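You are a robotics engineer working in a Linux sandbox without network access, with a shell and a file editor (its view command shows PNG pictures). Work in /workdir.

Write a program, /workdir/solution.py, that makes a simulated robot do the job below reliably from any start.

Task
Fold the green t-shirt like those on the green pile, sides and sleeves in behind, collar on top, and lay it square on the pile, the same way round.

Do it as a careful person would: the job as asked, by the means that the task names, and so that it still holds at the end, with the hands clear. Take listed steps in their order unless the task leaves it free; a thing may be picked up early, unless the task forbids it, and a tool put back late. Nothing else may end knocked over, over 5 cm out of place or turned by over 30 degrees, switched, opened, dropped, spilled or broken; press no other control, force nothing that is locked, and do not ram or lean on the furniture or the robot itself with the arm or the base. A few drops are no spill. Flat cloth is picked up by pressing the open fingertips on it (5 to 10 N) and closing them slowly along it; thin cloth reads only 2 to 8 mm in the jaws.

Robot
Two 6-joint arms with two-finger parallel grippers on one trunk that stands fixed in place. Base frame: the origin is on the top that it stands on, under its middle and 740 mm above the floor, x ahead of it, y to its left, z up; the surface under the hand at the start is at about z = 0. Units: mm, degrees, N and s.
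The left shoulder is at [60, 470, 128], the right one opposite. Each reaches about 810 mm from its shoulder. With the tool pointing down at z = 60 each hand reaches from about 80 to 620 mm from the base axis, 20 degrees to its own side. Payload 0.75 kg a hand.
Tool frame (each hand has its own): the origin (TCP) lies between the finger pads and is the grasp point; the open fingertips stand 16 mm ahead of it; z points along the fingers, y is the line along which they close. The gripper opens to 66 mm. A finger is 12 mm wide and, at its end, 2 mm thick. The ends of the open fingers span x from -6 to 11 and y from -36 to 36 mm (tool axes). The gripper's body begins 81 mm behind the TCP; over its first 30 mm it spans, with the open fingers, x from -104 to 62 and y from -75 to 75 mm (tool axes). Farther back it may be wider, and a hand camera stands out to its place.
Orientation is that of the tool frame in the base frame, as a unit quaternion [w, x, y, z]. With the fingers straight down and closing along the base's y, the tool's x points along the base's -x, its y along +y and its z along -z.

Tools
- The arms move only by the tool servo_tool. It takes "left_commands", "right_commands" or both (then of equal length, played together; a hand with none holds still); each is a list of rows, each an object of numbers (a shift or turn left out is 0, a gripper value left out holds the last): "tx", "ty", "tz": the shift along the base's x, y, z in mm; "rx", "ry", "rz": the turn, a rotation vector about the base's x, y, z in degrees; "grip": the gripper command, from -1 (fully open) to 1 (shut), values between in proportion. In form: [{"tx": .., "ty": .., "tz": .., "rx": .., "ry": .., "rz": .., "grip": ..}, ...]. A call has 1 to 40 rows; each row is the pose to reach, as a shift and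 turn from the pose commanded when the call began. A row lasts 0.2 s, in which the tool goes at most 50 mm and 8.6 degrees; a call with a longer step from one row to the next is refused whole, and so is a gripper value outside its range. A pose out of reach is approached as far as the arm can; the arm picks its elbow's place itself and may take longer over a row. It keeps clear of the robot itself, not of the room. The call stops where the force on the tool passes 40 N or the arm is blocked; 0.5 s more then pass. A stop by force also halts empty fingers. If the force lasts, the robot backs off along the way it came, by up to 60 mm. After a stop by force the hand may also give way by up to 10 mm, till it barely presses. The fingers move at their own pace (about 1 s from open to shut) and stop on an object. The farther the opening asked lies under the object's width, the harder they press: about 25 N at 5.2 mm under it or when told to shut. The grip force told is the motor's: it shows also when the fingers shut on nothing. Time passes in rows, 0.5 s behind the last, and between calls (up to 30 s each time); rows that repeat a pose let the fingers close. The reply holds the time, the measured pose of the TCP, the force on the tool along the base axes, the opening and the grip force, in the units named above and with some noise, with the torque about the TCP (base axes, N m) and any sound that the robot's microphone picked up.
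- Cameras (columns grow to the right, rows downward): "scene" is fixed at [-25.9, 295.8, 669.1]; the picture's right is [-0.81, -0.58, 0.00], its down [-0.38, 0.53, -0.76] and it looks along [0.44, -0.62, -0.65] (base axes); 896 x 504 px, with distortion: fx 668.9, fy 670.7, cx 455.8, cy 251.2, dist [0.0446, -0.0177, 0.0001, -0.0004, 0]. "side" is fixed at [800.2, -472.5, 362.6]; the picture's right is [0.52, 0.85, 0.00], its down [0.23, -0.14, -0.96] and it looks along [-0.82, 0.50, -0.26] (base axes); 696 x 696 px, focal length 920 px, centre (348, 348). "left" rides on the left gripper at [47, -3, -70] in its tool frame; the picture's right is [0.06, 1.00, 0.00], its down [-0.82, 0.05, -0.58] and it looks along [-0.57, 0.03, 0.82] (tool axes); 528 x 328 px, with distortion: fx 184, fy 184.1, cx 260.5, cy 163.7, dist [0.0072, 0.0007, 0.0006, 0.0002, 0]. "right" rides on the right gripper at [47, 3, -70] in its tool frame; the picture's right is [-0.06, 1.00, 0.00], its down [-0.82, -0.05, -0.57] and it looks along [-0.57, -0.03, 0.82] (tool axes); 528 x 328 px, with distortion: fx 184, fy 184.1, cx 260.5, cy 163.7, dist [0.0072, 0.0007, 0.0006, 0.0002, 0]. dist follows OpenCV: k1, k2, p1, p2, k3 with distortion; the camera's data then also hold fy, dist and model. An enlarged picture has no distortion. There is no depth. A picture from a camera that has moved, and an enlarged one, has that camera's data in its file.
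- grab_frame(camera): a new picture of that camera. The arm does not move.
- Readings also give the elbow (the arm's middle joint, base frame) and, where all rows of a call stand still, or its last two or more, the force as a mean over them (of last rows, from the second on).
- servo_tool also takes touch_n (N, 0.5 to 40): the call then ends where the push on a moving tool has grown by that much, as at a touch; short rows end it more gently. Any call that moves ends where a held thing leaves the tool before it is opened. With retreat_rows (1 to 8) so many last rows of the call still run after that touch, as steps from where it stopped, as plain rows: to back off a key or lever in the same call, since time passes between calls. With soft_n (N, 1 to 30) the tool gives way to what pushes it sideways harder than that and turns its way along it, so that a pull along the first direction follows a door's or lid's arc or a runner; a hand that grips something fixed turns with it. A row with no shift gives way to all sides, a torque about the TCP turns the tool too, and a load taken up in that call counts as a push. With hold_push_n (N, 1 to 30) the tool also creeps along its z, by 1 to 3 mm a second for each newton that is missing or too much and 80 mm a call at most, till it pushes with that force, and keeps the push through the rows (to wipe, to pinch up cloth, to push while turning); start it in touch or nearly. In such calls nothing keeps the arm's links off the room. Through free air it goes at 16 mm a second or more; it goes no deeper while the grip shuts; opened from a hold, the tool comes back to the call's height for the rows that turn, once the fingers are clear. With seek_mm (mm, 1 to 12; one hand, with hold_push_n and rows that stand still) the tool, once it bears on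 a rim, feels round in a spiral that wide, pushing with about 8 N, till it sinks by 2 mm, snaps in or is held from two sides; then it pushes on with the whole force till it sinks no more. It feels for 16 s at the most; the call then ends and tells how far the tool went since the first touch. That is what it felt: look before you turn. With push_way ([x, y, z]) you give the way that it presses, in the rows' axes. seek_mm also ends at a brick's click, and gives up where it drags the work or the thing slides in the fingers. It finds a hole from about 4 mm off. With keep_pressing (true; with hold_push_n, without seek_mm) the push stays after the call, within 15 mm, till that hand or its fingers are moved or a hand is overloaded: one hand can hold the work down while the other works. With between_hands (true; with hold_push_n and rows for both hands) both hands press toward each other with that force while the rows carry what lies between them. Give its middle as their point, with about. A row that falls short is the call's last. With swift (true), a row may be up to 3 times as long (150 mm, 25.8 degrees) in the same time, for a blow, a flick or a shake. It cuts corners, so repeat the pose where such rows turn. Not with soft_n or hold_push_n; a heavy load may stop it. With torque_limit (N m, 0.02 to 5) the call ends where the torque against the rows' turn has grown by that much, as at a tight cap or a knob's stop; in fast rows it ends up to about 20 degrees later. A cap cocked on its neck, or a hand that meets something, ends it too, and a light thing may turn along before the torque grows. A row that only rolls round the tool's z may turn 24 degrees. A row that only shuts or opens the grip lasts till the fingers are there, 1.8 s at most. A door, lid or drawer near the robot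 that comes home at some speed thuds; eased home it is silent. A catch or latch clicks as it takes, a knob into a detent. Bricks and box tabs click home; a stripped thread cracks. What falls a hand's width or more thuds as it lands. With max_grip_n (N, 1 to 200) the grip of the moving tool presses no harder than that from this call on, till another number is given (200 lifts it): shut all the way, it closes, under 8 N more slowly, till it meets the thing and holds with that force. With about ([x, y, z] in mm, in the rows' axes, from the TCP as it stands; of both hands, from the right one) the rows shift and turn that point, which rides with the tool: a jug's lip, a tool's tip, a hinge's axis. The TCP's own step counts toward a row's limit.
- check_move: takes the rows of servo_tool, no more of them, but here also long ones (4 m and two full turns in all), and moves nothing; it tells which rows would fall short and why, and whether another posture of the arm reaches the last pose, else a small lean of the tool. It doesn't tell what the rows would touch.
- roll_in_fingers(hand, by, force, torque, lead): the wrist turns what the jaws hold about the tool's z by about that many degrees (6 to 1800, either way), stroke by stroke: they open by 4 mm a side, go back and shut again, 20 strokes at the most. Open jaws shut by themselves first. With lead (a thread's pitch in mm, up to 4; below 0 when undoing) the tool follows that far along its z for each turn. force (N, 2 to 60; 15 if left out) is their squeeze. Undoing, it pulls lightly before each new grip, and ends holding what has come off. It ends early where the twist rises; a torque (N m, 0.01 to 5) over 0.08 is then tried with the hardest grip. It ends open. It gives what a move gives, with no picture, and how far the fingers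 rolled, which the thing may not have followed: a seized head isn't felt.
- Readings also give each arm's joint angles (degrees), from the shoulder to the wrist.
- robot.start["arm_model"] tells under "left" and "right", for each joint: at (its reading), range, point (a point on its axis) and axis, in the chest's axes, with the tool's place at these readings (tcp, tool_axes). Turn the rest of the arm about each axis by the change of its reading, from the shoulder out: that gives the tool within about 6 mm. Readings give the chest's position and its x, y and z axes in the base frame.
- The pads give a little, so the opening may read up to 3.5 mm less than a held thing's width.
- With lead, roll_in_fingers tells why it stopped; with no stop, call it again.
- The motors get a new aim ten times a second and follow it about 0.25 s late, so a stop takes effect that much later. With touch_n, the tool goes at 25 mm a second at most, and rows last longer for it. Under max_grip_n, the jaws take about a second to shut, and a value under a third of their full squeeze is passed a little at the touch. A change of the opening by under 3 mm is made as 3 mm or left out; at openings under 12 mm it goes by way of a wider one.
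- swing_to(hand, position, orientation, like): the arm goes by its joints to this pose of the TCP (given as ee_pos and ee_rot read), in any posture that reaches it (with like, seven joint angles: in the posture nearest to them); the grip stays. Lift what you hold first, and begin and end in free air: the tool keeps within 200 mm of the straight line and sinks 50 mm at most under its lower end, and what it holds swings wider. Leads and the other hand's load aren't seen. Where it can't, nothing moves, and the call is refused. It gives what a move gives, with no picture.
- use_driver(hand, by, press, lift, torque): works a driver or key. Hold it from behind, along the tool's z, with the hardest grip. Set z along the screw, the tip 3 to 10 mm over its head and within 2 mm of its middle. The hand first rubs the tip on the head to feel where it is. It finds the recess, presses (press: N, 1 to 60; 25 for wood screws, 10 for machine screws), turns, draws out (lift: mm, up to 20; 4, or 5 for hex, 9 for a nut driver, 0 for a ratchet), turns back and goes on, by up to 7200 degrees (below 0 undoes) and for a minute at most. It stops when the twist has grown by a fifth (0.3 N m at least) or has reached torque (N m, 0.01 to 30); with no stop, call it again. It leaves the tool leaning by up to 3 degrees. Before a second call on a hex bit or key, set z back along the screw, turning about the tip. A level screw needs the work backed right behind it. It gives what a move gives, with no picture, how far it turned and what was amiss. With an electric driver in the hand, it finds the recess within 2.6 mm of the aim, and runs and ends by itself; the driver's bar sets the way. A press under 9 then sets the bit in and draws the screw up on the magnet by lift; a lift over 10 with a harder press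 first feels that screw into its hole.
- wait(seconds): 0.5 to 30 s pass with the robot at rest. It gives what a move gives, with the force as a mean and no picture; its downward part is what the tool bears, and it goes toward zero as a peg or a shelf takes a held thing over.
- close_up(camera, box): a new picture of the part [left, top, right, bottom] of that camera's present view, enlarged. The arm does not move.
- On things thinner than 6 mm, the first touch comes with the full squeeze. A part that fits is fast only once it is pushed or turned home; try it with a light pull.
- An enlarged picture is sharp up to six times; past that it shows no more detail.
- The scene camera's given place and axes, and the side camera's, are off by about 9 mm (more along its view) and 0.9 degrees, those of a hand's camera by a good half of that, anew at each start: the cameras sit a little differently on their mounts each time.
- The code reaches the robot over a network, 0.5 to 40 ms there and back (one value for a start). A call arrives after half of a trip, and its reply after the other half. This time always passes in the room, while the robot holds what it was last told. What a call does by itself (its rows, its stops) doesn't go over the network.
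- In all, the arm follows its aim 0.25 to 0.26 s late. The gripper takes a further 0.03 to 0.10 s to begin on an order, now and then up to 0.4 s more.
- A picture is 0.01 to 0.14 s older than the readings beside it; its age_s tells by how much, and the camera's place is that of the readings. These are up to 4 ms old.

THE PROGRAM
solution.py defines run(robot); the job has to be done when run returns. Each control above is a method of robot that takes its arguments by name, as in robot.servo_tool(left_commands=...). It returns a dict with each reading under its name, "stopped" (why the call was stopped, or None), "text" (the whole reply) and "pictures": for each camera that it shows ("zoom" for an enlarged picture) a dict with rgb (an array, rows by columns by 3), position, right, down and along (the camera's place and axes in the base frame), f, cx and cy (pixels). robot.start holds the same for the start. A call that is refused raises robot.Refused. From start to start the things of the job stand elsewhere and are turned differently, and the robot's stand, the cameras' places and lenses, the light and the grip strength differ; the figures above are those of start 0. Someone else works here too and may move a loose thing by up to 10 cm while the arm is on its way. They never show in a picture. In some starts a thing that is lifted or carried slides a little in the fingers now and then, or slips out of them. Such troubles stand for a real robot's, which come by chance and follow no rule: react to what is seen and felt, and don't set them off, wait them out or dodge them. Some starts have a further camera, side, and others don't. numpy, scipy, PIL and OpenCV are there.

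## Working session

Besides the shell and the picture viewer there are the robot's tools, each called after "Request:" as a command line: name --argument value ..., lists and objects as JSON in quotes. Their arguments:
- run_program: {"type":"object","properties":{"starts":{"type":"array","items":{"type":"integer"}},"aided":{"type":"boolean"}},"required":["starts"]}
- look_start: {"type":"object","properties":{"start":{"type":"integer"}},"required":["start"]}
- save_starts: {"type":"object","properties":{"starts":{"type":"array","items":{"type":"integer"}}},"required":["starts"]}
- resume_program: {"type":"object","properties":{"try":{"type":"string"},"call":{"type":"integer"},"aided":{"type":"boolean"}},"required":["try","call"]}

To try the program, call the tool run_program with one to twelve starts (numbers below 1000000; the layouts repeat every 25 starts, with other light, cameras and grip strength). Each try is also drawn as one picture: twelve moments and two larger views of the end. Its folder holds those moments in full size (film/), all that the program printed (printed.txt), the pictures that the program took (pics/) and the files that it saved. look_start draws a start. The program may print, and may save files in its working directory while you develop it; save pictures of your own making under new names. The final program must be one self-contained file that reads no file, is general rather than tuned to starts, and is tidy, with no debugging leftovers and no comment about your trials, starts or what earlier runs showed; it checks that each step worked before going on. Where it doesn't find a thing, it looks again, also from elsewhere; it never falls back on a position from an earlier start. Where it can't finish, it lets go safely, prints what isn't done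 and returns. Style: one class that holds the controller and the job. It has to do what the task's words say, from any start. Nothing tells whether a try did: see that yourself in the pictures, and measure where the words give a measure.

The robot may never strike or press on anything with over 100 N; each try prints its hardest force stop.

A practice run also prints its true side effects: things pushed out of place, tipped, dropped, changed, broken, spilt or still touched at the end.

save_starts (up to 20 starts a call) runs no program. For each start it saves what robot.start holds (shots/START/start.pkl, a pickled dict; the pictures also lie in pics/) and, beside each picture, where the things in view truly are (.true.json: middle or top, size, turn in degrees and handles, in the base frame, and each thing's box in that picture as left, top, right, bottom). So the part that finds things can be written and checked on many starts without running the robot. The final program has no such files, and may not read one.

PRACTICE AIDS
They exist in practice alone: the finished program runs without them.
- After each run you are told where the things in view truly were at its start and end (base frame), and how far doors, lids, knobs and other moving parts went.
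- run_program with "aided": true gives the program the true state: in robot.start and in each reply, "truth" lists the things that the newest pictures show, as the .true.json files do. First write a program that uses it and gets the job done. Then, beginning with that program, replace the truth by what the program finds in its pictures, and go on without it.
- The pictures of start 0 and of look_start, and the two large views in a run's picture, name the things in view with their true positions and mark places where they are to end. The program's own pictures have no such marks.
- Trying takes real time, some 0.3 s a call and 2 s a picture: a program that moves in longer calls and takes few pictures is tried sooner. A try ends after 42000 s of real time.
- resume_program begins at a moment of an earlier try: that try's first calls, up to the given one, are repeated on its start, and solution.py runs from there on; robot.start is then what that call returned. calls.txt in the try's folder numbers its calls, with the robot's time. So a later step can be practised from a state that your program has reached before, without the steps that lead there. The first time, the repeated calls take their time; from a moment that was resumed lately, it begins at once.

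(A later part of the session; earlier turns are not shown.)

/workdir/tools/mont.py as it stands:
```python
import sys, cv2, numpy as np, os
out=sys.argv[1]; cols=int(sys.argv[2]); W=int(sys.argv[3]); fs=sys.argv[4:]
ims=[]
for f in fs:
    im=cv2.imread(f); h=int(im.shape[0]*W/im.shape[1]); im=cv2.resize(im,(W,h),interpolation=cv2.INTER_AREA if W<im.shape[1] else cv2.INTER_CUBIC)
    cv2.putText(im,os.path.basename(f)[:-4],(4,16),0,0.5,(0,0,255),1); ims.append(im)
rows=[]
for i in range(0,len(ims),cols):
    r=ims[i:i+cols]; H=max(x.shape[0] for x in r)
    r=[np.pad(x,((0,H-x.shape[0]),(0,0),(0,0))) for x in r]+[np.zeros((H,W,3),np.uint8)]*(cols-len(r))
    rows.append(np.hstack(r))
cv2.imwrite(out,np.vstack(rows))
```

Request:
run_program --starts '[0,1,2,3,4,5,6,7]' --aided true

```text
start 0: the program ran to its end; ended at 77 s after 45 calls; force stops 0; side effects: none; picture: runs/008_start0/film.png
truly, at the start (base frame, mm): green t-shirt middle [279.0, -100.0, 2.0], its own corners (two of the hem, then the upper outer ends) [[510.0, 67.0, 2.0], [511.0, -266.0, 2.0], [164.0, -352.0, 3.0], [164.0, 153.0, 3.0]], the middle of its top edge [76.0, -100.0, 2.0], 100% lying open; folded green t-shirt middle [387.0, 282.0, 31.0], turned 80.0 degrees; folded green t-shirt middle [391.0, 295.0, 10.0], turned 77.0 degrees
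truly, at the end (base frame, mm): green t-shirt middle [288.0, -79.0, 5.0], its own corners (two of the hem, then the upper outer ends) [[516.0, 61.0, 2.0], [493.0, -130.0, 17.0], [213.0, -87.0, 17.0], [167.0, 147.0, 2.0]], the middle of its top edge [87.0, -108.0, 2.0], 80% lying open; folded green t-shirt middle [387.0, 282.0, 31.0], turned 80.0 degrees; folded green t-shirt middle [391.0, 295.0, 10.0], turned 77.0 degrees

start 1: the program ran to its end; ended at 78 s after 45 calls; force stops 0; side effects: none; picture: runs/008_start1/film.png
truly, at the start (base frame, mm): green t-shirt middle [279.0, -100.0, 2.0], its own corners (two of the hem, then the upper outer ends) [[510.0, 67.0, 2.0], [511.0, -266.0, 2.0], [164.0, -352.0, 3.0], [164.0, 153.0, 3.0]], the middle of its top edge [76.0, -100.0, 2.0], 100% lying open; folded green t-shirt middle [374.0, 284.0, 31.0], turned 107.0 degrees; folded green t-shirt middle [372.0, 287.0, 10.0], turned 104.0 degrees
truly, at the end (base frame, mm): green t-shirt middle [287.0, -76.0, 4.0], its own corners (two of the hem, then the upper outer ends) [[513.0, 70.0, 2.0], [493.0, -135.0, 17.0], [200.0, -69.0, 11.0], [164.0, 148.0, 2.0]], the middle of its top edge [85.0, -108.0, 2.0], 83% lying open; folded green t-shirt middle [374.0, 284.0, 31.0], turned 107.0 degrees; folded green t-shirt middle [372.0, 287.0, 10.0], turned 104.0 degrees

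start 2: the program ran to its end; ended at 61 s after 36 calls; force stops 0; side effects: none; picture: runs/008_start2/film.png
truly, at the start (base frame, mm): green t-shirt middle [279.0, -100.0, 2.0], its own corners (two of the hem, then the upper outer ends) [[510.0, 67.0, 2.0], [510.0, -266.0, 2.0], [164.0, -352.0, 3.0], [164.0, 152.0, 3.0]], the middle of its top edge [76.0, -100.0, 2.0], 100% lying open; folded green t-shirt middle [247.0, 269.0, 31.0], turned 85.0 degrees; folded green t-shirt middle [249.0, 282.0, 10.0], turned 83.0 degrees
truly, at the end (base frame, mm): green t-shirt middle [278.0, -79.0, 4.0], its own corners (two of the hem, then the upper outer ends) [[505.0, 63.0, 2.0], [513.0, -163.0, 11.0], [179.0, -59.0, 21.0], [160.0, 142.0, 2.0]], the middle of its top edge [77.0, -112.0, 2.0], 81% lying open; folded green t-shirt middle [247.0, 269.0, 31.0], turned 85.0 degrees; folded green t-shirt middle [249.0, 282.0, 10.0], turned 83.0 degrees

start 3: the program ran to its end; ended at 64 s after 36 calls; force stops 0; side effects: none; picture: runs/008_start3/film.png
truly, at the start (base frame, mm): green t-shirt middle [279.0, -100.0, 2.0], its own corners (two of the hem, then the upper outer ends) [[510.0, 67.0, 2.0], [511.0, -266.0, 2.0], [164.0, -352.0, 3.0], [164.0, 153.0, 3.0]], the middle of its top edge [76.0, -100.0, 2.0], 100% lying open; folded green t-shirt middle [350.0, 247.0, 31.0], turned 94.0 degrees; folded green t-shirt middle [348.0, 253.0, 10.0], turned 92.0 degrees
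truly, at the end (base frame, mm): green t-shirt middle [273.0, -57.0, 7.0], its own corners (two of the hem, then the upper outer ends) [[510.0, 57.0, 2.0], [470.0, -189.0, 10.0], [159.0, -102.0, 13.0], [162.0, 147.0, 2.0]], the middle of its top edge [79.0, -102.0, 2.0], 70% lying open; folded green t-shirt middle [350.0, 247.0, 31.0], turned 94.0 degrees; folded green t-shirt middle [348.0, 253.0, 10.0], turned 92.0 degrees

start 4: the program ran to its end; ended at 77 s after 45 calls; force stops 0; side effects: none; picture: runs/008_start4/film.png
truly, at the start (base frame, mm): green t-shirt middle [279.0, -100.0, 2.0], its own corners (two of the hem, then the upper outer ends) [[510.0, 67.0, 2.0], [510.0, -266.0, 2.0], [164.0, -352.0, 3.0], [164.0, 152.0, 3.0]], the middle of its top edge [76.0, -100.0, 2.0], 100% lying open; folded green t-shirt middle [359.0, 368.0, 31.0], turned 90.0 degrees; folded green t-shirt middle [360.0, 377.0, 10.0], turned 88.0 degrees
truly, at the end (base frame, mm): green t-shirt middle [281.0, -78.0, 4.0], its own corners (two of the hem, then the upper outer ends) [[512.0, 60.0, 2.0], [509.0, -181.0, 8.0], [176.0, -58.0, 19.0], [167.0, 146.0, 2.0]], the middle of its top edge [79.0, -106.0, 2.0], 80% lying open; folded green t-shirt middle [359.0, 368.0, 31.0], turned 90.0 degrees; folded green t-shirt middle [360.0, 377.0, 10.0], turned 88.0 degrees

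start 5: the program ran to its end; ended at 63 s after 36 calls; force stops 0; side effects: none; picture: runs/008_start5/film.png
truly, at the start (base frame, mm): green t-shirt middle [279.0, -100.0, 2.0], its own corners (two of the hem, then the upper outer ends) [[510.0, 67.0, 2.0], [510.0, -266.0, 2.0], [164.0, -352.0, 3.0], [164.0, 152.0, 3.0]], the middle of its top edge [76.0, -100.0, 2.0], 100% lying open; folded green t-shirt middle [359.0, 378.0, 31.0], turned 93.0 degrees; folded green t-shirt middle [358.0, 385.0, 10.0], turned 91.0 degrees
truly, at the end (base frame, mm): green t-shirt middle [270.0, -81.0, 5.0], its own corners (two of the hem, then the upper outer ends) [[508.0, 48.0, 2.0], [456.0, -274.0, 19.0], [182.0, -110.0, 30.0], [160.0, 142.0, 2.0]], the middle of its top edge [77.0, -112.0, 2.0], 80% lying open; folded green t-shirt middle [359.0, 378.0, 31.0], turned 93.0 degrees; folded green t-shirt middle [358.0, 385.0, 10.0], turned 91.0 degrees

start 6: the program ran to its end; ended at 62 s after 36 calls; force stops 0; side effects: none; picture: runs/008_start6/film.png
truly, at the start (base frame, mm): green t-shirt middle [279.0, -100.0, 2.0], its own corners (two of the hem, then the upper outer ends) [[510.0, 67.0, 2.0], [511.0, -266.0, 2.0], [164.0, -352.0, 3.0], [164.0, 153.0, 3.0]], the middle of its top edge [76.0, -100.0, 2.0], 100% lying open; folded green t-shirt middle [317.0, 309.0, 31.0], turned 115.0 degrees; folded green t-shirt middle [315.0, 319.0, 10.0], turned 113.0 degrees
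truly, at the end (base frame, mm): green t-shirt middle [278.0, -76.0, 4.0], its own corners (two of the hem, then the upper outer ends) [[506.0, 65.0, 2.0], [506.0, -186.0, 7.0], [181.0, -61.0, 27.0], [160.0, 144.0, 2.0]], the middle of its top edge [78.0, -110.0, 2.0], 79% lying open; folded green t-shirt middle [317.0, 309.0, 31.0], turned 115.0 degrees; folded green t-shirt middle [315.0, 319.0, 10.0], turned 113.0 degrees

start 7: the program ran to its end; ended at 77 s after 45 calls; force stops 0; side effects: none; picture: runs/008_start7/film.png
truly, at the start (base frame, mm): green t-shirt middle [279.0, -100.0, 2.0], its own corners (two of the hem, then the upper outer ends) [[510.0, 67.0, 2.0], [510.0, -266.0, 2.0], [164.0, -352.0, 3.0], [164.0, 152.0, 3.0]], the middle of its top edge [76.0, -100.0, 2.0], 100% lying open; folded green t-shirt middle [357.0, 386.0, 31.0], turned 81.0 degrees; folded green t-shirt middle [360.0, 399.0, 10.0], turned 79.0 degrees
truly, at the end (base frame, mm): green t-shirt middle [282.0, -79.0, 5.0], its own corners (two of the hem, then the upper outer ends) [[510.0, 60.0, 2.0], [508.0, -186.0, 7.0], [208.0, -131.0, 22.0], [166.0, 144.0, 2.0]], the middle of its top edge [81.0, -109.0, 2.0], 80% lying open; folded green t-shirt middle [357.0, 386.0, 31.0], turned 81.0 degrees; folded green t-shirt middle [360.0, 399.0, 10.0], turned 79.0 degrees
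```

```bash
cd /workdir; R=runs/008_start; grep -h TEXT ${R}*/log.txt | sort | uniq -c | cut -c1-300; for s in 0 1 2 3 4 5 6 7; do echo $s $(grep -E "n=13 .* 6\. " ${R}$s/log.txt | sed 's/.* w //') $(grep TRUTH ${R}$s/log.txt | tail -1 | awk '{print $NF}') $(tail -2 ${R}$s/log.txt | head -1 | cut -c1-14); done; python3 tools/mont.py view/m.png 4 400 ${R}{0,1,4,7}/*hem_top.jpg ${R}{0,1,4,7}/*sl_top.jpg ${R}{2,3,5,6}/*top.jpg
```

```text
      1    TEXT right hand out of reach, approached as far as the arm can: row 14 (row 14: joint 2 at its end (1 is at the shoulder); short by 4.0 mm and 2.0 degrees)
      2    TEXT right hand out of reach, approached as far as the arm can: row 5 (row 5: joint 2 at its end (1 is at the shoulder); short by 11.0 mm and 0.0 degrees)
      1    TEXT right hand out of reach, approached as far as the arm can: row 5 (row 5: joint 2 at its end (1 is at the shoulder); short by 12.0 mm and 0.0 degrees)
      1    TEXT right hand out of reach, approached as far as the arm can: row 9 (row 9: the arm is stretched; short by 9.0 mm and 1.0 degrees)
0 2.3 12.3 2.0 3.2 37.0 t=77.3 r=331 n
1 3.8 3.3 3.8 4.7 25.0 t=77.8 r=355 n
2 4.0 3.5 22.0 t=60.5 r=202 n
3 5.0 2.1 34.0 t=63.6 r=256 n
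4 0.0 1.8 2.2 23.3 27.0 t=76.6 r=297 n
5 3.1 33.0 33.0 t=63.0 r=235 n
6 3.0 31.1 27.0 t=62.0 r=232 n
7 0.0 5.4 2.4 11.2 27.0 t=77.2 r=316 n
```

View /workdir/view/m.png

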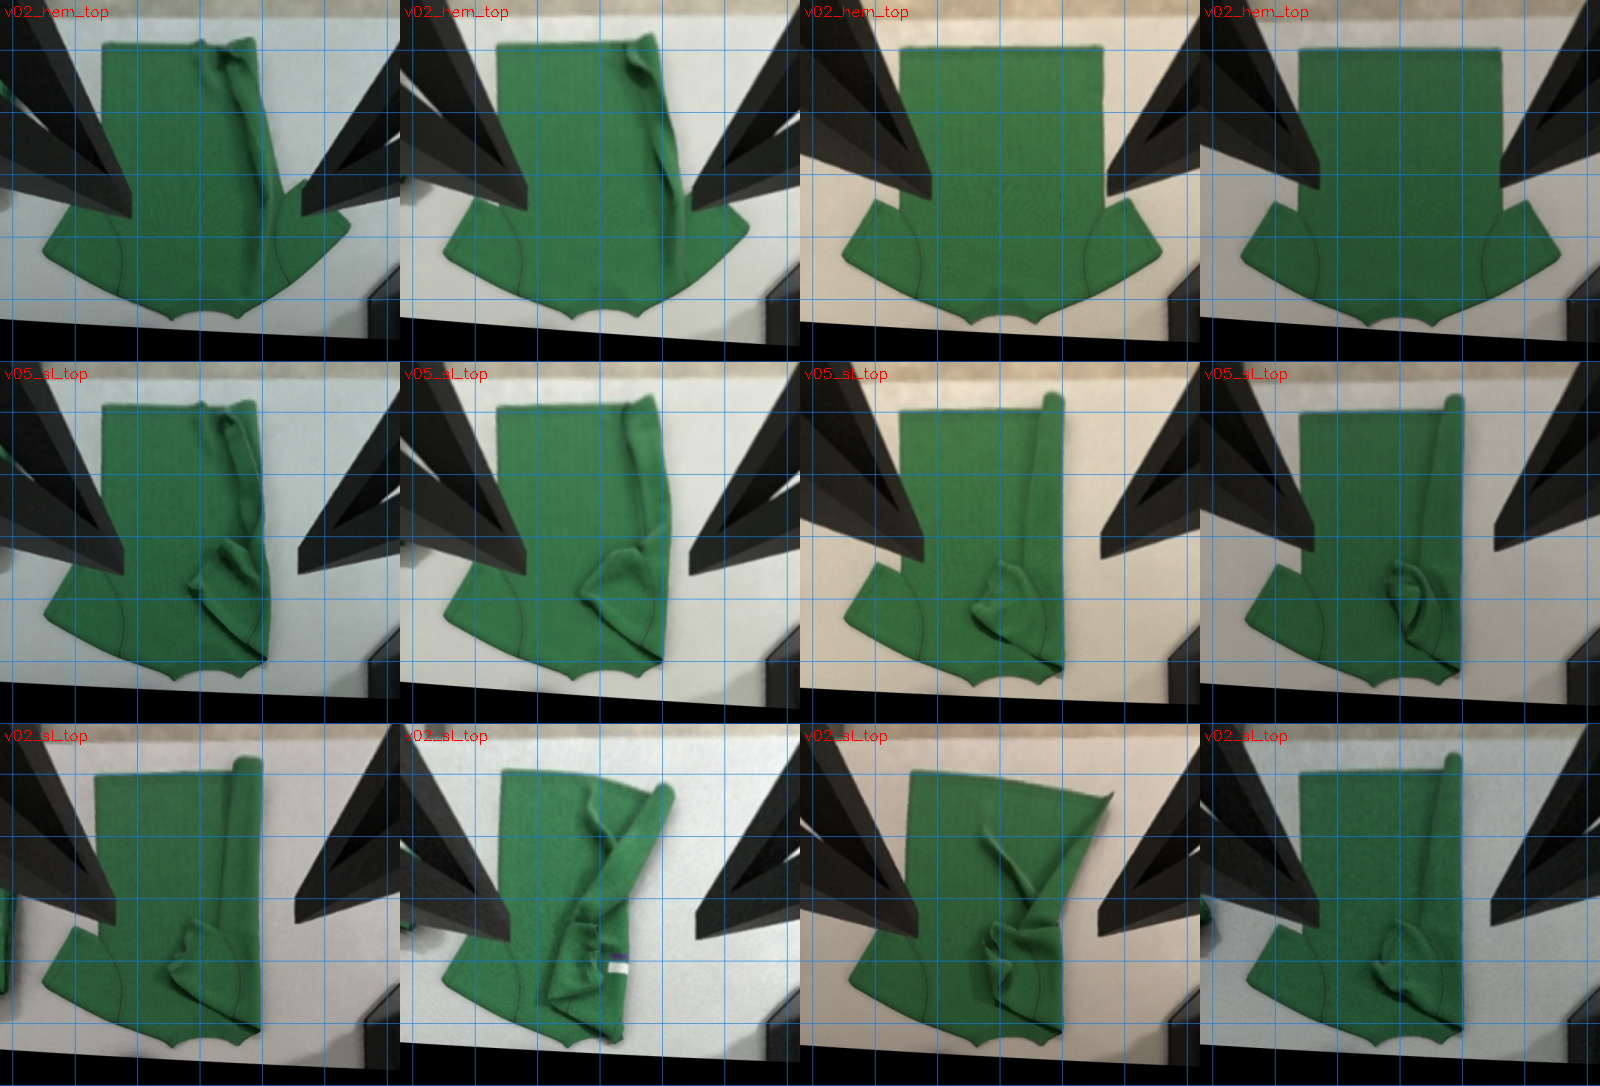

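```bash
cd /workdir; ls; ls exp src tools runs; cat src/core.py
```

```text
exp
pics
runs
shots
solution.py
src
start0
tools
view
exp:
e1.py
e2.py
e3.py
e4.py
e5.py
lib.py

runs:
002_start1
004_start0
005_start0
005_start1
005_start2
005_start3
006_start0
006_start1
006_start2
006_start3
006_start4
006_start5
007_start0
007_start1
007_start3
007_start4
007_start5
008_start0
008_start1
008_start2
008_start3
008_start4
008_start5
008_start6
008_start7

src:
core.py
dev.py

tools:
calib1.py
calib2.py
calib3.py
calib4.py
calib5.py
fits.pkl
fits4.pkl
ld.py
mont.py
overview.py
t_cal.py
import cv2
import numpy as np
from scipy.ndimage import map_coordinates
from scipy.spatial.transform import Rotation

HANDS = ("left", "right")
UP = np.array([0.0, 0.0, 1.0])
TIP = 16.0            # fingertips ahead of the TCP
OPENING = 66.0
CLOTH_Z = 2.5         # height at which the border of flat cloth is seen

# Half the outline of a t-shirt, (along from its middle toward the hem, across), as a first guess for the fit:
# neck line, shoulder, the cuff's two ends, armpit, hem corner.
TEE = np.array([[-209, 0], [-212, 25], [-218, 42], [-226, 52], [-212, 70], [-187, 135], [-157, 195],
                [-115, 263], [-21, 204], [-38, 166], [226, 166]], float)
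NECK, CUFF_TOP, CUFF_LOW, ARMPIT, HEM = 3, 7, 8, 9, 10

# Expected size of an arm's errors: six joint zeros, then the turn and shift of its camera on the mount.
ARM_SPREAD = np.r_[np.radians([1.5, 1.5, 1.5, 2.5, 2.0, 2.5]), np.radians([0.5] * 3), [3.0] * 3]


class ShirtFolder:
    class Failed(Exception):
        """A step could not be done."""

    def __init__(self, robot):
        self.robot = robot
        self.state = robot.start
        self.links, self.mount, self.errors, self.aim, self.yaw = {}, {}, {}, {}, {}
        for hand in HANDS:
            model = robot.start["arm_model"][hand]
            points = np.array(model["point"] + [model["tcp"]], float) + robot.start["chest position"]
            shoulder, elbow, wrist, tcp = points[[1, 3, 5, 7]]
            self.links[hand] = shoulder, *np.linalg.norm([elbow - shoulder, wrist - elbow, tcp - wrist], axis=1)
            self.aim[hand] = self.reading(hand)
            self.mount[hand] = np.linalg.inv(self.aim[hand]) @ self.given_pose(robot.start["pictures"][hand])
            self.errors[hand] = np.zeros(12)
            self.yaw[hand] = 0.0

    # ------------------------------------------------------------------ geometry

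    @staticmethod
    def frame(rotation, position):
        pose = np.eye(4)
        pose[:3, :3], pose[:3, 3] = rotation, position
        return pose

    @staticmethod
    def turn(vector):
        return cv2.Rodrigues(np.asarray(vector, float))[0]

    @staticmethod
    def way(degrees):
        return np.array([np.cos(np.radians(degrees)), np.sin(np.radians(degrees))])

    @staticmethod
    def heading(vector):
        return np.degrees(np.arctan2(vector[1], vector[0]))

    def pose_of(self, place):
        """A place is (x, y, z of the fingertips, yaw, lean of the tips toward x, toward y)."""
        rotation = (self.turn(np.radians([place[5], -place[4], 0])) @ self.turn(UP * np.radians(place[3]))
                    @ np.diag([-1.0, 1.0, -1.0]))
        return self.frame(rotation, place[:3] - TIP * rotation[:, 2])

    def place_of(self, pose, near_yaw):
        fingers = pose[:3, 2]
        lean = fingers[:2] / max(np.hypot(*fingers[:2]), 1e-9) * np.degrees(np.arccos(np.clip(-fingers[2], -1, 1)))
        yaw = self.heading(self.turn(np.radians([-lean[1], lean[0], 0])) @ -pose[:3, 0])
        return np.r_[pose[:3, 3] + TIP * fingers, near_yaw + (yaw - near_yaw + 180) % 360 - 180, lean]

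    def joints(self, hand, pose):
        """The six joint axes, and a point on each, with the tool at this pose."""
        shoulder, upper, fore, tool = self.links[hand]
        wrist = pose[:3, 3] - tool * pose[:3, 2]
        span = np.linalg.norm(wrist - shoulder)
        out = (wrist - shoulder) / span
        pitch = np.array([-out[1], out[0], 0]) / np.hypot(*out[:2])
        along = (upper ** 2 - fore ** 2 + span ** 2) / (2 * span)
        elbow = shoulder + out * along + np.cross(out, pitch) * np.sqrt(max(upper ** 2 - along ** 2, 0))
        forearm = (wrist - elbow) / np.linalg.norm(wrist - elbow)
        bend = np.cross(forearm, pose[:3, 2])
        axes = UP, pitch, pitch, forearm, bend / np.linalg.norm(bend), pose[:3, 2]
        return axes, (shoulder, shoulder, elbow, wrist, wrist, wrist)

    def true_pose(self, hand, pose, errors=None, joints=None):
        """Where the tool is when the motors read this pose."""
        errors = self.errors[hand] if errors is None else errors
        change = np.eye(4)
        for axis, point, angle in zip(*(joints or self.joints(hand, pose)), errors):
            rotation = self.turn(axis * angle)
            change = change @ self.frame(rotation, point - rotation @ point)
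        return change @ pose

    def motor_pose(self, hand, place):
        """What the motors must read for the fingertips to be at this place."""
        wanted = pose = self.pose_of(place)
        for _ in range(3):
            pose = pose @ np.linalg.inv(self.true_pose(hand, pose)) @ wanted
        return pose

    def reading(self, hand):
        w, x, y, z = self.state[hand + "_ee_rot"]
        return self.frame(Rotation.from_quat([x, y, z, w]).as_matrix(), self.state[hand + "_ee_pos"])

    def where(self, hand):
        return self.place_of(self.true_pose(hand, self.reading(hand)), self.yaw[hand])

    def spare_reach(self, hand, place):
        shoulder, upper, fore, tool = self.links[hand]
        pose = self.motor_pose(hand, place)
        return upper + fore - np.linalg.norm(pose[:3, 3] - tool * pose[:3, 2] - shoulder)

    # ------------------------------------------------------------------ motion

    def rows_through(self, starts, legs, speed):
        """Places row by row for hands that go through their waypoints in step."""
        rows = {hand: [] for hand in legs}
        last = dict(starts)
        for index in range(max(map(len, legs.values()))):
            goals = {hand: np.asarray(way[min(index, len(way) - 1)], float) for hand, way in legs.items()}
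            steps = [goals[hand] - last[hand] for hand in legs]
            count = max(1, *(int(np.ceil(max(np.linalg.norm(s[:3]) / speed, np.linalg.norm(s[3:]) / 7.8)))
                             for s in steps))
            for hand, step in zip(legs, steps):
                rows[hand] += [last[hand] + step * (k + 1) / count for k in range(count)]
            last = goals
        return rows

    def play(self, rows, grips=None, **options):
        """Send rows of places, with openings in mm, as shifts from the pose last aimed at."""
        for first in range(0, len(next(iter(rows.values()))), 40):
            commands = {}
            for hand, places in rows.items():
                base, commands[hand + "_commands"] = self.aim[hand], []
                for index, place in enumerate(places[first:first + 40], first):
                    pose = self.motor_pose(hand, place)
                    twist = Rotation.from_matrix(pose[:3, :3] @ base[:3, :3].T).as_rotvec(degrees=True)
                    row = dict(zip(("tx", "ty", "tz", "rx", "ry", "rz"),
                                   map(float, (*(pose[:3, 3] - base[:3, 3]), *twist))))
                    if grips and hand in grips:
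                        opening = np.broadcast_to(grips[hand], len(places))[index]
                        row["grip"] = float(np.clip(1 - 2 * opening / OPENING, -1, 1))
                    commands[hand + "_commands"].append(row)
                self.aim[hand], self.yaw[hand] = pose, place[3]
            self.state = self.robot.servo_tool(**commands, **options)
            if self.state["stopped"]:
                for hand in rows:
                    self.aim[hand] = self.reading(hand)
                return False
        return True

    def move(self, legs, speed=44.0, grips=None, free=True, **options):
        """Go through waypoints. A free hand starts from where it is, which takes out what it lagged behind."""
        starts = {}
        for hand in legs:
            if free:
                self.aim[hand] = self.reading(hand)
            starts[hand] = self.place_of(self.true_pose(hand, self.aim[hand]), self.yaw[hand])
        return self.play(self.rows_through(starts, legs, speed), grips, **options)

    # ------------------------------------------------------------------ pictures

    def given_pose(self, picture):
        left, _, right = np.linalg.svd(np.array([picture["right"], picture["down"], picture["along"]], float).T)
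        return self.frame(left @ right, picture["position"])

    def look(self, hand):
        picture = self.robot.grab_frame(camera=hand)["pictures"][hand]
        return self.view_of(hand, picture)

    def view_of(self, hand, picture):
        view = dict(picture, hand=hand, tool=self.given_pose(picture) @ np.linalg.inv(self.mount[hand]))
        view["joints"] = self.joints(hand, view["tool"])
        view["lens"] = (np.array([[picture["f"], 0, picture["cx"]], [0, picture.get("fy", picture["f"]), picture["cy"]],
                                  [0, 0, 1.0]]), np.array(picture.get("dist", np.zeros(5)), float))
        return view

    def camera_pose(self, view, errors=None):
        hand = view["hand"]
        errors = self.errors[hand] if errors is None else errors
        return (self.true_pose(hand, view["tool"], errors, view["joints"]) @ self.mount[hand]
                @ self.frame(self.turn(errors[6:9]), errors[9:]))

    @staticmethod
    def rays(view, pixels):
        flat = cv2.undistortPoints(np.asarray(pixels, float).reshape(-1, 1, 2), *view["lens"]).reshape(-1, 2)
        return np.c_[flat, np.ones(len(flat))]

    @staticmethod
    def on_level(camera, rays, height):
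        ways = rays @ camera[:3, :3].T
        return camera[:2, 3] + ways[:, :2] * ((height - camera[2, 3]) / np.minimum(ways[:, 2], -0.02))[:, None]

    def pixels_of(self, view, points):
        camera = self.camera_pose(view)
        local = (points - camera[:3, 3]) @ camera[:3, :3]
        x, y = (local[..., k] / np.maximum(local[..., 2], 1.0) for k in (0, 1))
        matrix, (k1, k2, p1, p2, _) = view["lens"]
        square = np.minimum(x * x + y * y, 5.0)
        scale = 1 + k1 * square + k2 * square ** 2
        x, y = (x * scale + 2 * p1 * x * y + p2 * (square + 2 * x * x),
                y * scale + 2 * p2 * x * y + p1 * (square + 2 * y * y))
        return (matrix[0, 0] * x + matrix[0, 2]).astype(np.float32), (matrix[1, 1] * y + matrix[1, 2]).astype(np.float32)

    @staticmethod
    def is_green(rgb):
        smooth = cv2.GaussianBlur(rgb.astype(np.float32), (0, 0), 0.7)
        return (smooth[..., 1] - smooth[..., ::2].max(axis=2)) / (smooth[..., 1] + 12) > 0.16

    def border(self, view):
        """Rays to the border between green cloth and the light top, and to points just outside it."""
        green = self.is_green(view["rgb"]).astype(np.uint8)
        contours = [c[:, 0] for c in cv2.findContours(green, cv2.RETR_EXTERNAL, cv2.CHAIN_APPROX_NONE)[0]
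                    if cv2.contourArea(c) > 200]
        if not contours:
            return np.zeros((0, 3)), np.zeros((0, 3))
        points = np.vstack(contours)[::3]
        points = points[(points > 4).all(axis=1) & (points < np.array(green.shape[::-1]) - 5).all(axis=1)]
        slope = np.dstack(np.gradient(cv2.GaussianBlur(green.astype(np.float32), (0, 0), 1.5))[::-1])
        outward = -slope[points[:, 1], points[:, 0]]
        outward /= np.linalg.norm(outward, axis=1, keepdims=True) + 1e-9
        offsets = np.arange(-3, 4.01, 0.5)
        samples = points[:, None] + outward[:, None] * offsets[:, None]
        profile = map_coordinates(view["rgb"][..., ::2].sum(axis=2, dtype=float), samples.T[::-1], order=1).T
        dark, light = profile[:, :2].mean(axis=1), profile[:, -2:].mean(axis=1)
        share = np.clip((light[:, None] - profile) / (light - dark + 1e-6)[:, None], 0, 1)
        points = points + outward * (offsets[0] - 0.25 + 0.5 * share.sum(axis=1))[:, None]
        clear = (light > dark + 60) & (light > 140)
        if not clear.any():
            return np.zeros((0, 3)), np.zeros((0, 3))
        return self.rays(view, points[clear]), self.rays(view, (points + outward[:, ::-1] * [-1, 1])[clear])

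    def plan_view(self, view, grid, height):
        """The picture redrawn on a grid of table points, and for each: 1 cloth, -1 bare, 0 hidden."""
        columns, rows = self.pixels_of(view, np.dstack([grid, np.full(grid.shape[:2], height)]))
        light = cv2.erode(cv2.blur(view["rgb"], (3, 3)).min(axis=2), np.ones((2, 2))) > 62
        kind = np.where(self.is_green(view["rgb"]), 1.0, -1.0 * light).astype(np.float32)
        return cv2.remap(view["rgb"], columns, rows, cv2.INTER_LINEAR), cv2.remap(kind, columns, rows, cv2.INTER_LINEAR)

    def grid(self, middle, heading, half_length, half_width, step):
        """Table points in rows along the heading and columns to its left."""
        along, across = np.meshgrid(np.arange(-half_length, half_length + 0.1, step),
                                    np.arange(-half_width, half_width + 0.1, step), indexing="ij")
        return middle + along[..., None] * self.way(heading) + across[..., None] * self.way(heading + 90)

    # ------------------------------------------------------------------ the open shirt and the arms' errors

    def outline(self, shirt):
        """A shirt is (x, y, heading from neck to hem, its half outline); this gives its corners, anticlockwise."""
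        half = shirt[3:].reshape(-1, 2)
        whole = np.vstack([half[:0:-1], half * [1, -1]])
        return shirt[:2] + whole @ np.array([self.way(shirt[2]), self.way(shirt[2] + 90)])

    def match_shirt(self, view):
        """The rough place of the open shirt in one picture, or None."""
        step, reach = 6.0, 372.0
        grid = self.grid(np.array([300.0, 0.0]), 0, 600, 840, step)
        kind = self.plan_view(view, grid, CLOTH_Z)[1]
        best = 0.35, None
        for heading in range(-180, 180, 5):
            corners = np.int32((self.outline(np.r_[0, 0, heading, TEE.ravel()])[:, ::-1] + reach) / step + 0.5)
            inside = cv2.fillPoly(np.zeros((int(2 * reach / step) + 1,) * 2, np.float32), [corners], 1.0)
            score = cv2.matchTemplate(kind, 2 * inside - cv2.dilate(inside, np.ones((9, 9))), cv2.TM_CCORR)
            row, column = np.unravel_index(score.argmax(), score.shape)
            if score.max() / inside.sum() > best[0]:
                best = score.max() / inside.sum(), np.r_[grid[row, column] + reach, heading, TEE.ravel()]
        return best[1]

    def nearest_sides(self, view, errors, corners):
        """For each border point of a view: the side of the outline that it faces alike, and how far off it is."""
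        camera = self.camera_pose(view, errors)
        points, ahead = (self.on_level(camera, rays, CLOTH_Z) for rays in view["border"])
        tangents = (points - ahead) / np.linalg.norm(ahead - points, axis=1, keepdims=True)
        sides = np.roll(corners, -1, axis=0) - corners
        lengths = np.linalg.norm(sides, axis=1)
        offsets = points[:, None] - corners
        share = np.clip((offsets * sides).sum(axis=2) / lengths ** 2, 0, 1)
        gaps = np.linalg.norm(offsets - share[..., None] * sides, axis=2)
        gaps[tangents @ (sides / lengths[:, None]).T < 0.75] = 1e3
        pixel = np.linalg.norm(np.c_[points - camera[:2, 3], np.full(len(points), camera[2, 3])], axis=1) / view["f"]
        return gaps.argmin(axis=1), gaps.min(axis=1), pixel

    def adjust(self, views, shirt, gates, fit_arms=True):
        """Fit the shirt's outline and both arms' errors to the borders in all views."""
        guess = np.r_[shirt[:3], TEE.ravel(), np.zeros(24)]
        shape_spread = np.full(TEE.shape, 8.0)
        shape_spread[0, 1] = 0.01
        spread = np.r_[200, 200, 30, shape_spread.ravel(), ARM_SPREAD, ARM_SPREAD]
        values = np.r_[shirt, self.errors["left"], self.errors["right"]]
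        own = {"left": slice(len(shirt), len(shirt) + 12), "right": slice(len(shirt) + 12, None)}
        free = np.arange(len(values) if fit_arms else 3)
        for gate in gates:
            normal, pull = np.diag(spread ** -2.0), (guess - values) / spread ** 2
            nudges = np.diag(spread * 1e-4)
            outlines = [self.outline((values + nudge)[:len(shirt)]) for nudge in nudges[:len(shirt)]]
            corners = self.outline(values[:len(shirt)])
            for view in views:
                part = own[view["hand"]]
                side, gap, pixel = self.nearest_sides(view, values[part], corners)
                near = gap < gate
                view["fit"] = np.mean(gap < 3) if len(gap) else 0.0, int(np.sum(gap < 3))
                side, pixel, rays = side[near], pixel[near], view["border"][0][near]

                def misfit(corners, points):
                    run, off = (np.roll(corners, -1, axis=0) - corners)[side], points - corners[side]
                    return (run[:, 0] * off[:, 1] - run[:, 1] * off[:, 0]) / np.linalg.norm(run, axis=1)

                points = self.on_level(self.camera_pose(view, values[part]), rays, CLOTH_Z)
                now = misfit(corners, points)
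                slopes = np.zeros((len(now), len(values)))
                for k, other in enumerate(outlines):
                    slopes[:, k] = (misfit(other, points) - now) / nudges[k, k]
                for k in range(len(values))[part]:
                    camera = self.camera_pose(view, (values + nudges[k])[part])
                    slopes[:, k] = (misfit(corners, self.on_level(camera, rays, CLOTH_Z)) - now) / nudges[k, k]
                weight = 1 / (9 * (1 + (0.5 * pixel) ** 2 + (gate / 6) ** 2) * (1 + (3 * now / gate) ** 2))
                normal += slopes.T * weight @ slopes
                pull -= slopes.T @ (weight * now)
            values[free] += np.linalg.solve(normal[np.ix_(free, free)], pull[free])
        for hand in HANDS:
            self.errors[hand] = values[own[hand]]
        return values[:len(shirt)]
```

```bash
cd /workdir; cat src/dev.py; cat exp/e5.py; cat tools/mont.py; cat tools/ld.py
```

```text
import time, pickle
class Dev(ShirtFolder):
    PARK={'left':[300,400,280,-20,0,0],'right':[300,-420,280,20,0,0]}
    def __init__(s,robot):
        super().__init__(robot); s.t0=time.time(); s.f=open('log.txt','w'); s.k=0
    def log(s,*a):
        with np.printoptions(precision=1,suppress=True,linewidth=200): print(*a,file=s.f,flush=True)
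    def play(s,rows,grips=None,**o):
        ok=super().play(rows,grips,**o); L=s.state
        for h in rows:
            s.log(f"t={L['clock']:.1f} r={time.time()-s.t0:.0f} n={len(rows[h])}",h[0],'want',np.array(rows[h][-1]),'err',s.where(h)-rows[h][-1],'F',L[h+'_force'],'w',L[h+'_width'],L[h+'_finger_force'],(L['stopped'] or '')[:90])
        ex=[l for l in L['text'].split('\n') if not l.startswith(('clock','left_','right_','chest','left joints','right joints'))]
        if ex: s.log('   TEXT',' | '.join(ex)[:300])
        return ok
    def zoom(s,name,h,box=(180,50,348,190)):
        p=s.robot.close_up(camera=h,box=list(box))['pictures']['zoom']; s.k+=1; cv2.imwrite(f'v{s.k:02d}_{name}_zoom.jpg',p['rgb'][...,::-1])
    def shot(s,name,*cams):
        for c in cams:
            if c not in s.robot.start['pictures']: continue
            r=s.robot.grab_frame(camera=c); p=r['pictures'][c]; s.k+=1
            cv2.imwrite(f'v{s.k:02d}_{name}_{c}.jpg',p['rgb'][...,::-1])
        for t in r.get('truth',[]):
            if t['name']=='green t-shirt': s.log('  TRUTH',name,t['own_corners'],t['neck'],t['top_z'])
    def top(s,name,hand):
        v=s.look(hand); im=s.plan_view(v,s.grid(np.array([290.,-100]),180,290,320,1.)[:,::-1],5)[0][...,::-1].copy()
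        for x in range(0,580,100): cv2.line(im,(0,580-x),(640,580-x),(255,128,0),1)
        for y in range(-400,220,100): cv2.line(im,(y+420,0),(y+420,580),(255,128,0),1)
        s.k+=1; cv2.imwrite(f'v{s.k:02d}_{name}_top.jpg',im[:,::-1])
    def calibrate(s):
        s.move({h:[s.PARK[h]] for h in HANDS},grips={h:66 for h in HANDS}); V=[]; sh=None
        tour={'right':[[130,-100,284,0,0,0],[300,-250,145,90,0,0],[480,-100,185,175,5,9],[300,-130,185,-70,0,10]],
              'left':[[130,0,284,0,0,0],[300,50,145,-90,0,0],[420,0,135,-170,10,-17],[300,-30,185,80,0,-20]]}
        for h in ('right','left'):
            for p in tour[h]:
                s.move({h:[p]}); s.state=s.robot.wait(seconds=.5); v=s.look(h); v['border']=s.border(v); V.append(v)
                if sh is None: sh=s.match_shirt(v)
                sh=s.adjust(V,sh,(60,40,25,12))
            s.move({h:[s.PARK[h]]})
        s.shirt=sh=s.adjust(V,sh,(8,5,5)); s.log('shirt',sh,[v['fit'] for v in V]); s.log('CAL',repr({h:s.errors[h].round(5).tolist() for h in HANDS}),sh.round(1).tolist())
    def at(s,x,v):
        return s.shirt[:2]+(x-285)*s.way(s.shirt[2])+v*s.way(s.shirt[2]+90)
    def pinch(s,spec,push=7,rows=7,compensate=1.,z0=0):
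        """spec: hand -> (inner finger xy, outward heading, opening, yaw, lean)"""
        a={};b={};op={}
        for h,(p,out,o,yaw,lean) in spec.items():
            a[h]=np.r_[p+s.way(out)*o/2,z0+6,yaw,lean]; b[h]=a[h]-np.r_[s.way(out)*(o/2-3)*compensate,0,0,0,0]; op[h]=o
        s.move({h:[np.r_[a[h][:2],max(s.where(h)[2]*.5,60),a[h][3:]],a[h]+[0,0,22,0,0,0]] for h in a},grips=op)
        s.move({h:[a[h]] for h in a},speed=15)
        n0=4
        R={h:[a[h]]*n0+[a[h]+(b[h]-a[h])*(k+1)/rows for k in range(rows)]+[b[h]]*2 for h in a}
        G={h:[op[h]]*n0+list(np.linspace(op[h],0,rows+1)[1:])+[0,0] for h in a}
        s.play(R,G,hold_push_n=push,push_way=[0,0,-1])
        for h in a: s.aim[h][2,3]=s.reading(h)[2,3]-8
        return b
    def arc(s,p,q,k=.65,n=8):
        p=np.array(p,float); q=np.array(q,float); d=np.linalg.norm(q[:2]-p[:2])/2; out=[]
        for i in range(1,n+1):
            th=np.pi*i/n; f=(1-np.cos(th))/2; f=.6*f+.4*i/n; w=p+(q-p)*f; w[2]+=k*d*np.sin(th); out.append(w)
        return out
    def release(s,ends,away,opening=36):
        s.play({h:[e+[0,0,.3*k,0,0,0] for k in range(4)]+[e+np.r_[away[h],0,0,0]*f for f in (.3,.6,1)]+[e+np.r_[away[h],0,0,0]+[0,0,35,0,0,0]] for h,e in ends.items()},{h:opening for h in ends})

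import json
KEYS=[[349.7, 44.3, 202.4, 337.1, -355.2, 282.4], [287.6, -1.8, 202.2, 315.2, -275.2, 276.9], [287.0, 4.0, 202.8, 380.7, -318.0, 260.4], [350.3, 35.0, 202.0, 339.0, -306.9, 238.0], [286.9, 14.3, 203.2, 370.0, -401.0, 259.8], [287.0, 2.2, 202.9, 380.8, -380.4, 274.3], [350.4, 28.9, 202.4, 346.1, -355.7, 312.7], [287.1, 6.7, 202.7, 353.1, -309.9, 266.0], [286.8, -3.4, 202.6, 425.6, -399.9, 232.8], [349.1, 48.6, 202.5, 332.4, -253.4, 273.7], [287.7, -1.4, 202.6, 334.8, -330.4, 242.3], [347.8, 53.7, 202.5, 307.2, -284.1, 323.8], [287.2, -8.3, 202.3, 311.7, -341.6, 252.4], [287.0, -6.9, 202.1, 316.4, -330.4, 268.6], [350.2, 32.2, 202.4, 324.4, -264.7, 261.8], [349.9, 39.8, 202.7, 306.4, -285.2, 321.6], [348.6, 45.4, 202.4, 383.7, -422.2, 277.4], [346.9, 57.8, 202.8, 358.3, -397.4, 227.0], [286.7, -1.8, 201.9, 352.3, -291.8, 255.1], [351.3, 23.4, 202.6, 273.7, -225.4, 306.4], [347.6, 54.5, 202.7, 314.1, -276.2, 326.8], [348.3, 48.8, 202.8, 340.9, -353.2, 238.6], [287.3, 0.4, 202.2, 395.4, -436.1, 227.2], [350.6, 25.0, 202.3, 425.0, -426.7, 236.0], [287.1, 15.7, 202.8, 311.0, -280.0, 303.4]]
def start_no(robot):
    k=[*robot.start['left_ee_pos'],*robot.start['right_ee_pos']]
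    return int(np.argmin(np.linalg.norm(np.array(KEYS)-k,axis=1)))
def run(robot):
    s=Dev(robot); var=start_no(robot)
    s.calibrate(); F=95; h='right'
    def one(x,v,o,name,lean=25,out=90,k=.65,speed=30,over=0,dx=0,swift=False):
        sg=np.sign(v); y0=(out-90)*sg; b=s.pinch({h:(s.at(x,v),out*sg,o,y0,[0,0])}); s.zoom(name+'pinch',h)
        e=np.r_[s.at(x,sg*(2*F-abs(v))),14,-y0,0,sg*lean]
        if over:
            e2=e+[0,-sg*over,40,0,0,0]; A=s.arc(b[h],e2,k)+[e+[0,-sg*over/3,30,0,0,0],e]
        else: A=s.arc(b[h],e,k)
        for i,a in enumerate(A[:8]): a[0]+=dx*np.sin(np.pi*(i+1)/8)
        if swift: s.play({h:[A[i] for i in (1,3,5,7,7)]},swift=True)
        else: s.move({h:A},speed=speed,free=False)
        s.release({h:e},{h:[0,-sg*25,40]}); s.move({h:[[130,-100,284,0,0,0]]},grips={h:66}); s.top(name,h); s.shot(name,'scene')
    if var==0: one(490,-148,32,'hem'); one(210,-215,36,'sl')
    if var==1: one(490,-148,40,'hem',out=45); one(205,-220,36,'sl',out=57)
    if var==2: one(205,-205,44,'sl',swift=True,k=.8)
    if var==3: one(205,-205,44,'sl',over=70,k=.7)
    if var==4: one(420,-148,32,'hem'); one(210,-215,36,'sl')
    if var==5: one(205,-205,44,'sl',k=1.0,dx=-25)
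    if var==6: one(205,-205,44,'sl',k=.4,dx=25)
    if var==7: one(490,-154,26,'hem',k=1.); one(230,-205,36,'sl')
import sys, cv2, numpy as np, os
out=sys.argv[1]; cols=int(sys.argv[2]); W=int(sys.argv[3]); fs=sys.argv[4:]
ims=[]
for f in fs:
    im=cv2.imread(f); h=int(im.shape[0]*W/im.shape[1]); im=cv2.resize(im,(W,h),interpolation=cv2.INTER_AREA if W<im.shape[1] else cv2.INTER_CUBIC)
    cv2.putText(im,os.path.basename(f)[:-4],(4,16),0,0.5,(0,0,255),1); ims.append(im)
rows=[]
for i in range(0,len(ims),cols):
    r=ims[i:i+cols]; H=max(x.shape[0] for x in r)
    r=[np.pad(x,((0,H-x.shape[0]),(0,0),(0,0))) for x in r]+[np.zeros((H,W,3),np.uint8)]*(cols-len(r))
    rows.append(np.hstack(r))
cv2.imwrite(out,np.vstack(rows))
import pickle, cv2, numpy as np
def load(f):
    D=pickle.load(open(f,'rb'))
    for c,r,p in D: p['rgb']=cv2.imdecode(p['rgb'],1)
    return D
def rays(p,uv):
    uv=np.asarray(uv,np.float64).reshape(-1,1,2)
    K=np.array([[p['f'],0,p['cx']],[0,p.get('fy',p['f']),p['cy']],[0,0,1]])
    n=cv2.undistortPoints(uv,K,np.array(p.get('dist',np.zeros(5)),float)).reshape(-1,2)
    return np.c_[n,np.ones(len(n))]
def axes(p): return np.array([p['right'],p['down'],p['along']],float).T
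def project(p,X,R=None,c=None):
    R=axes(p) if R is None else R; c=np.array(p['position']) if c is None else c
    q=(X-c)@R; z=np.maximum(q[:,2],1e-3); x=q[:,0]/z; y=q[:,1]/z
    k1,k2,p1,p2,k3=p.get('dist',np.zeros(5)); r2=np.minimum(x*x+y*y,4); s=1+k1*r2+k2*r2*r2
    xd=x*s+2*p1*x*y+p2*(r2+2*x*x); yd=y*s+p1*(r2+2*y*y)+2*p2*x*y
    return np.c_[p['f']*xd+p['cx'],p.get('fy',p['f'])*yd+p['cy']]
def ortho(p,z=3,R=None,c=None,x=(600,0),y=(550,-450),s=1.):
    xs=np.arange(x[0],x[1],-s); ys=np.arange(y[0],y[1],-s)
    Y,X=np.meshgrid(ys,xs); uv=project(p,np.c_[X.ravel(),Y.ravel(),np.full(X.size,z)],R,c).astype(np.float32).reshape(*X.shape,2)
    return cv2.remap(p['rgb'],uv[...,0],uv[...,1],cv2.INTER_LINEAR)
```

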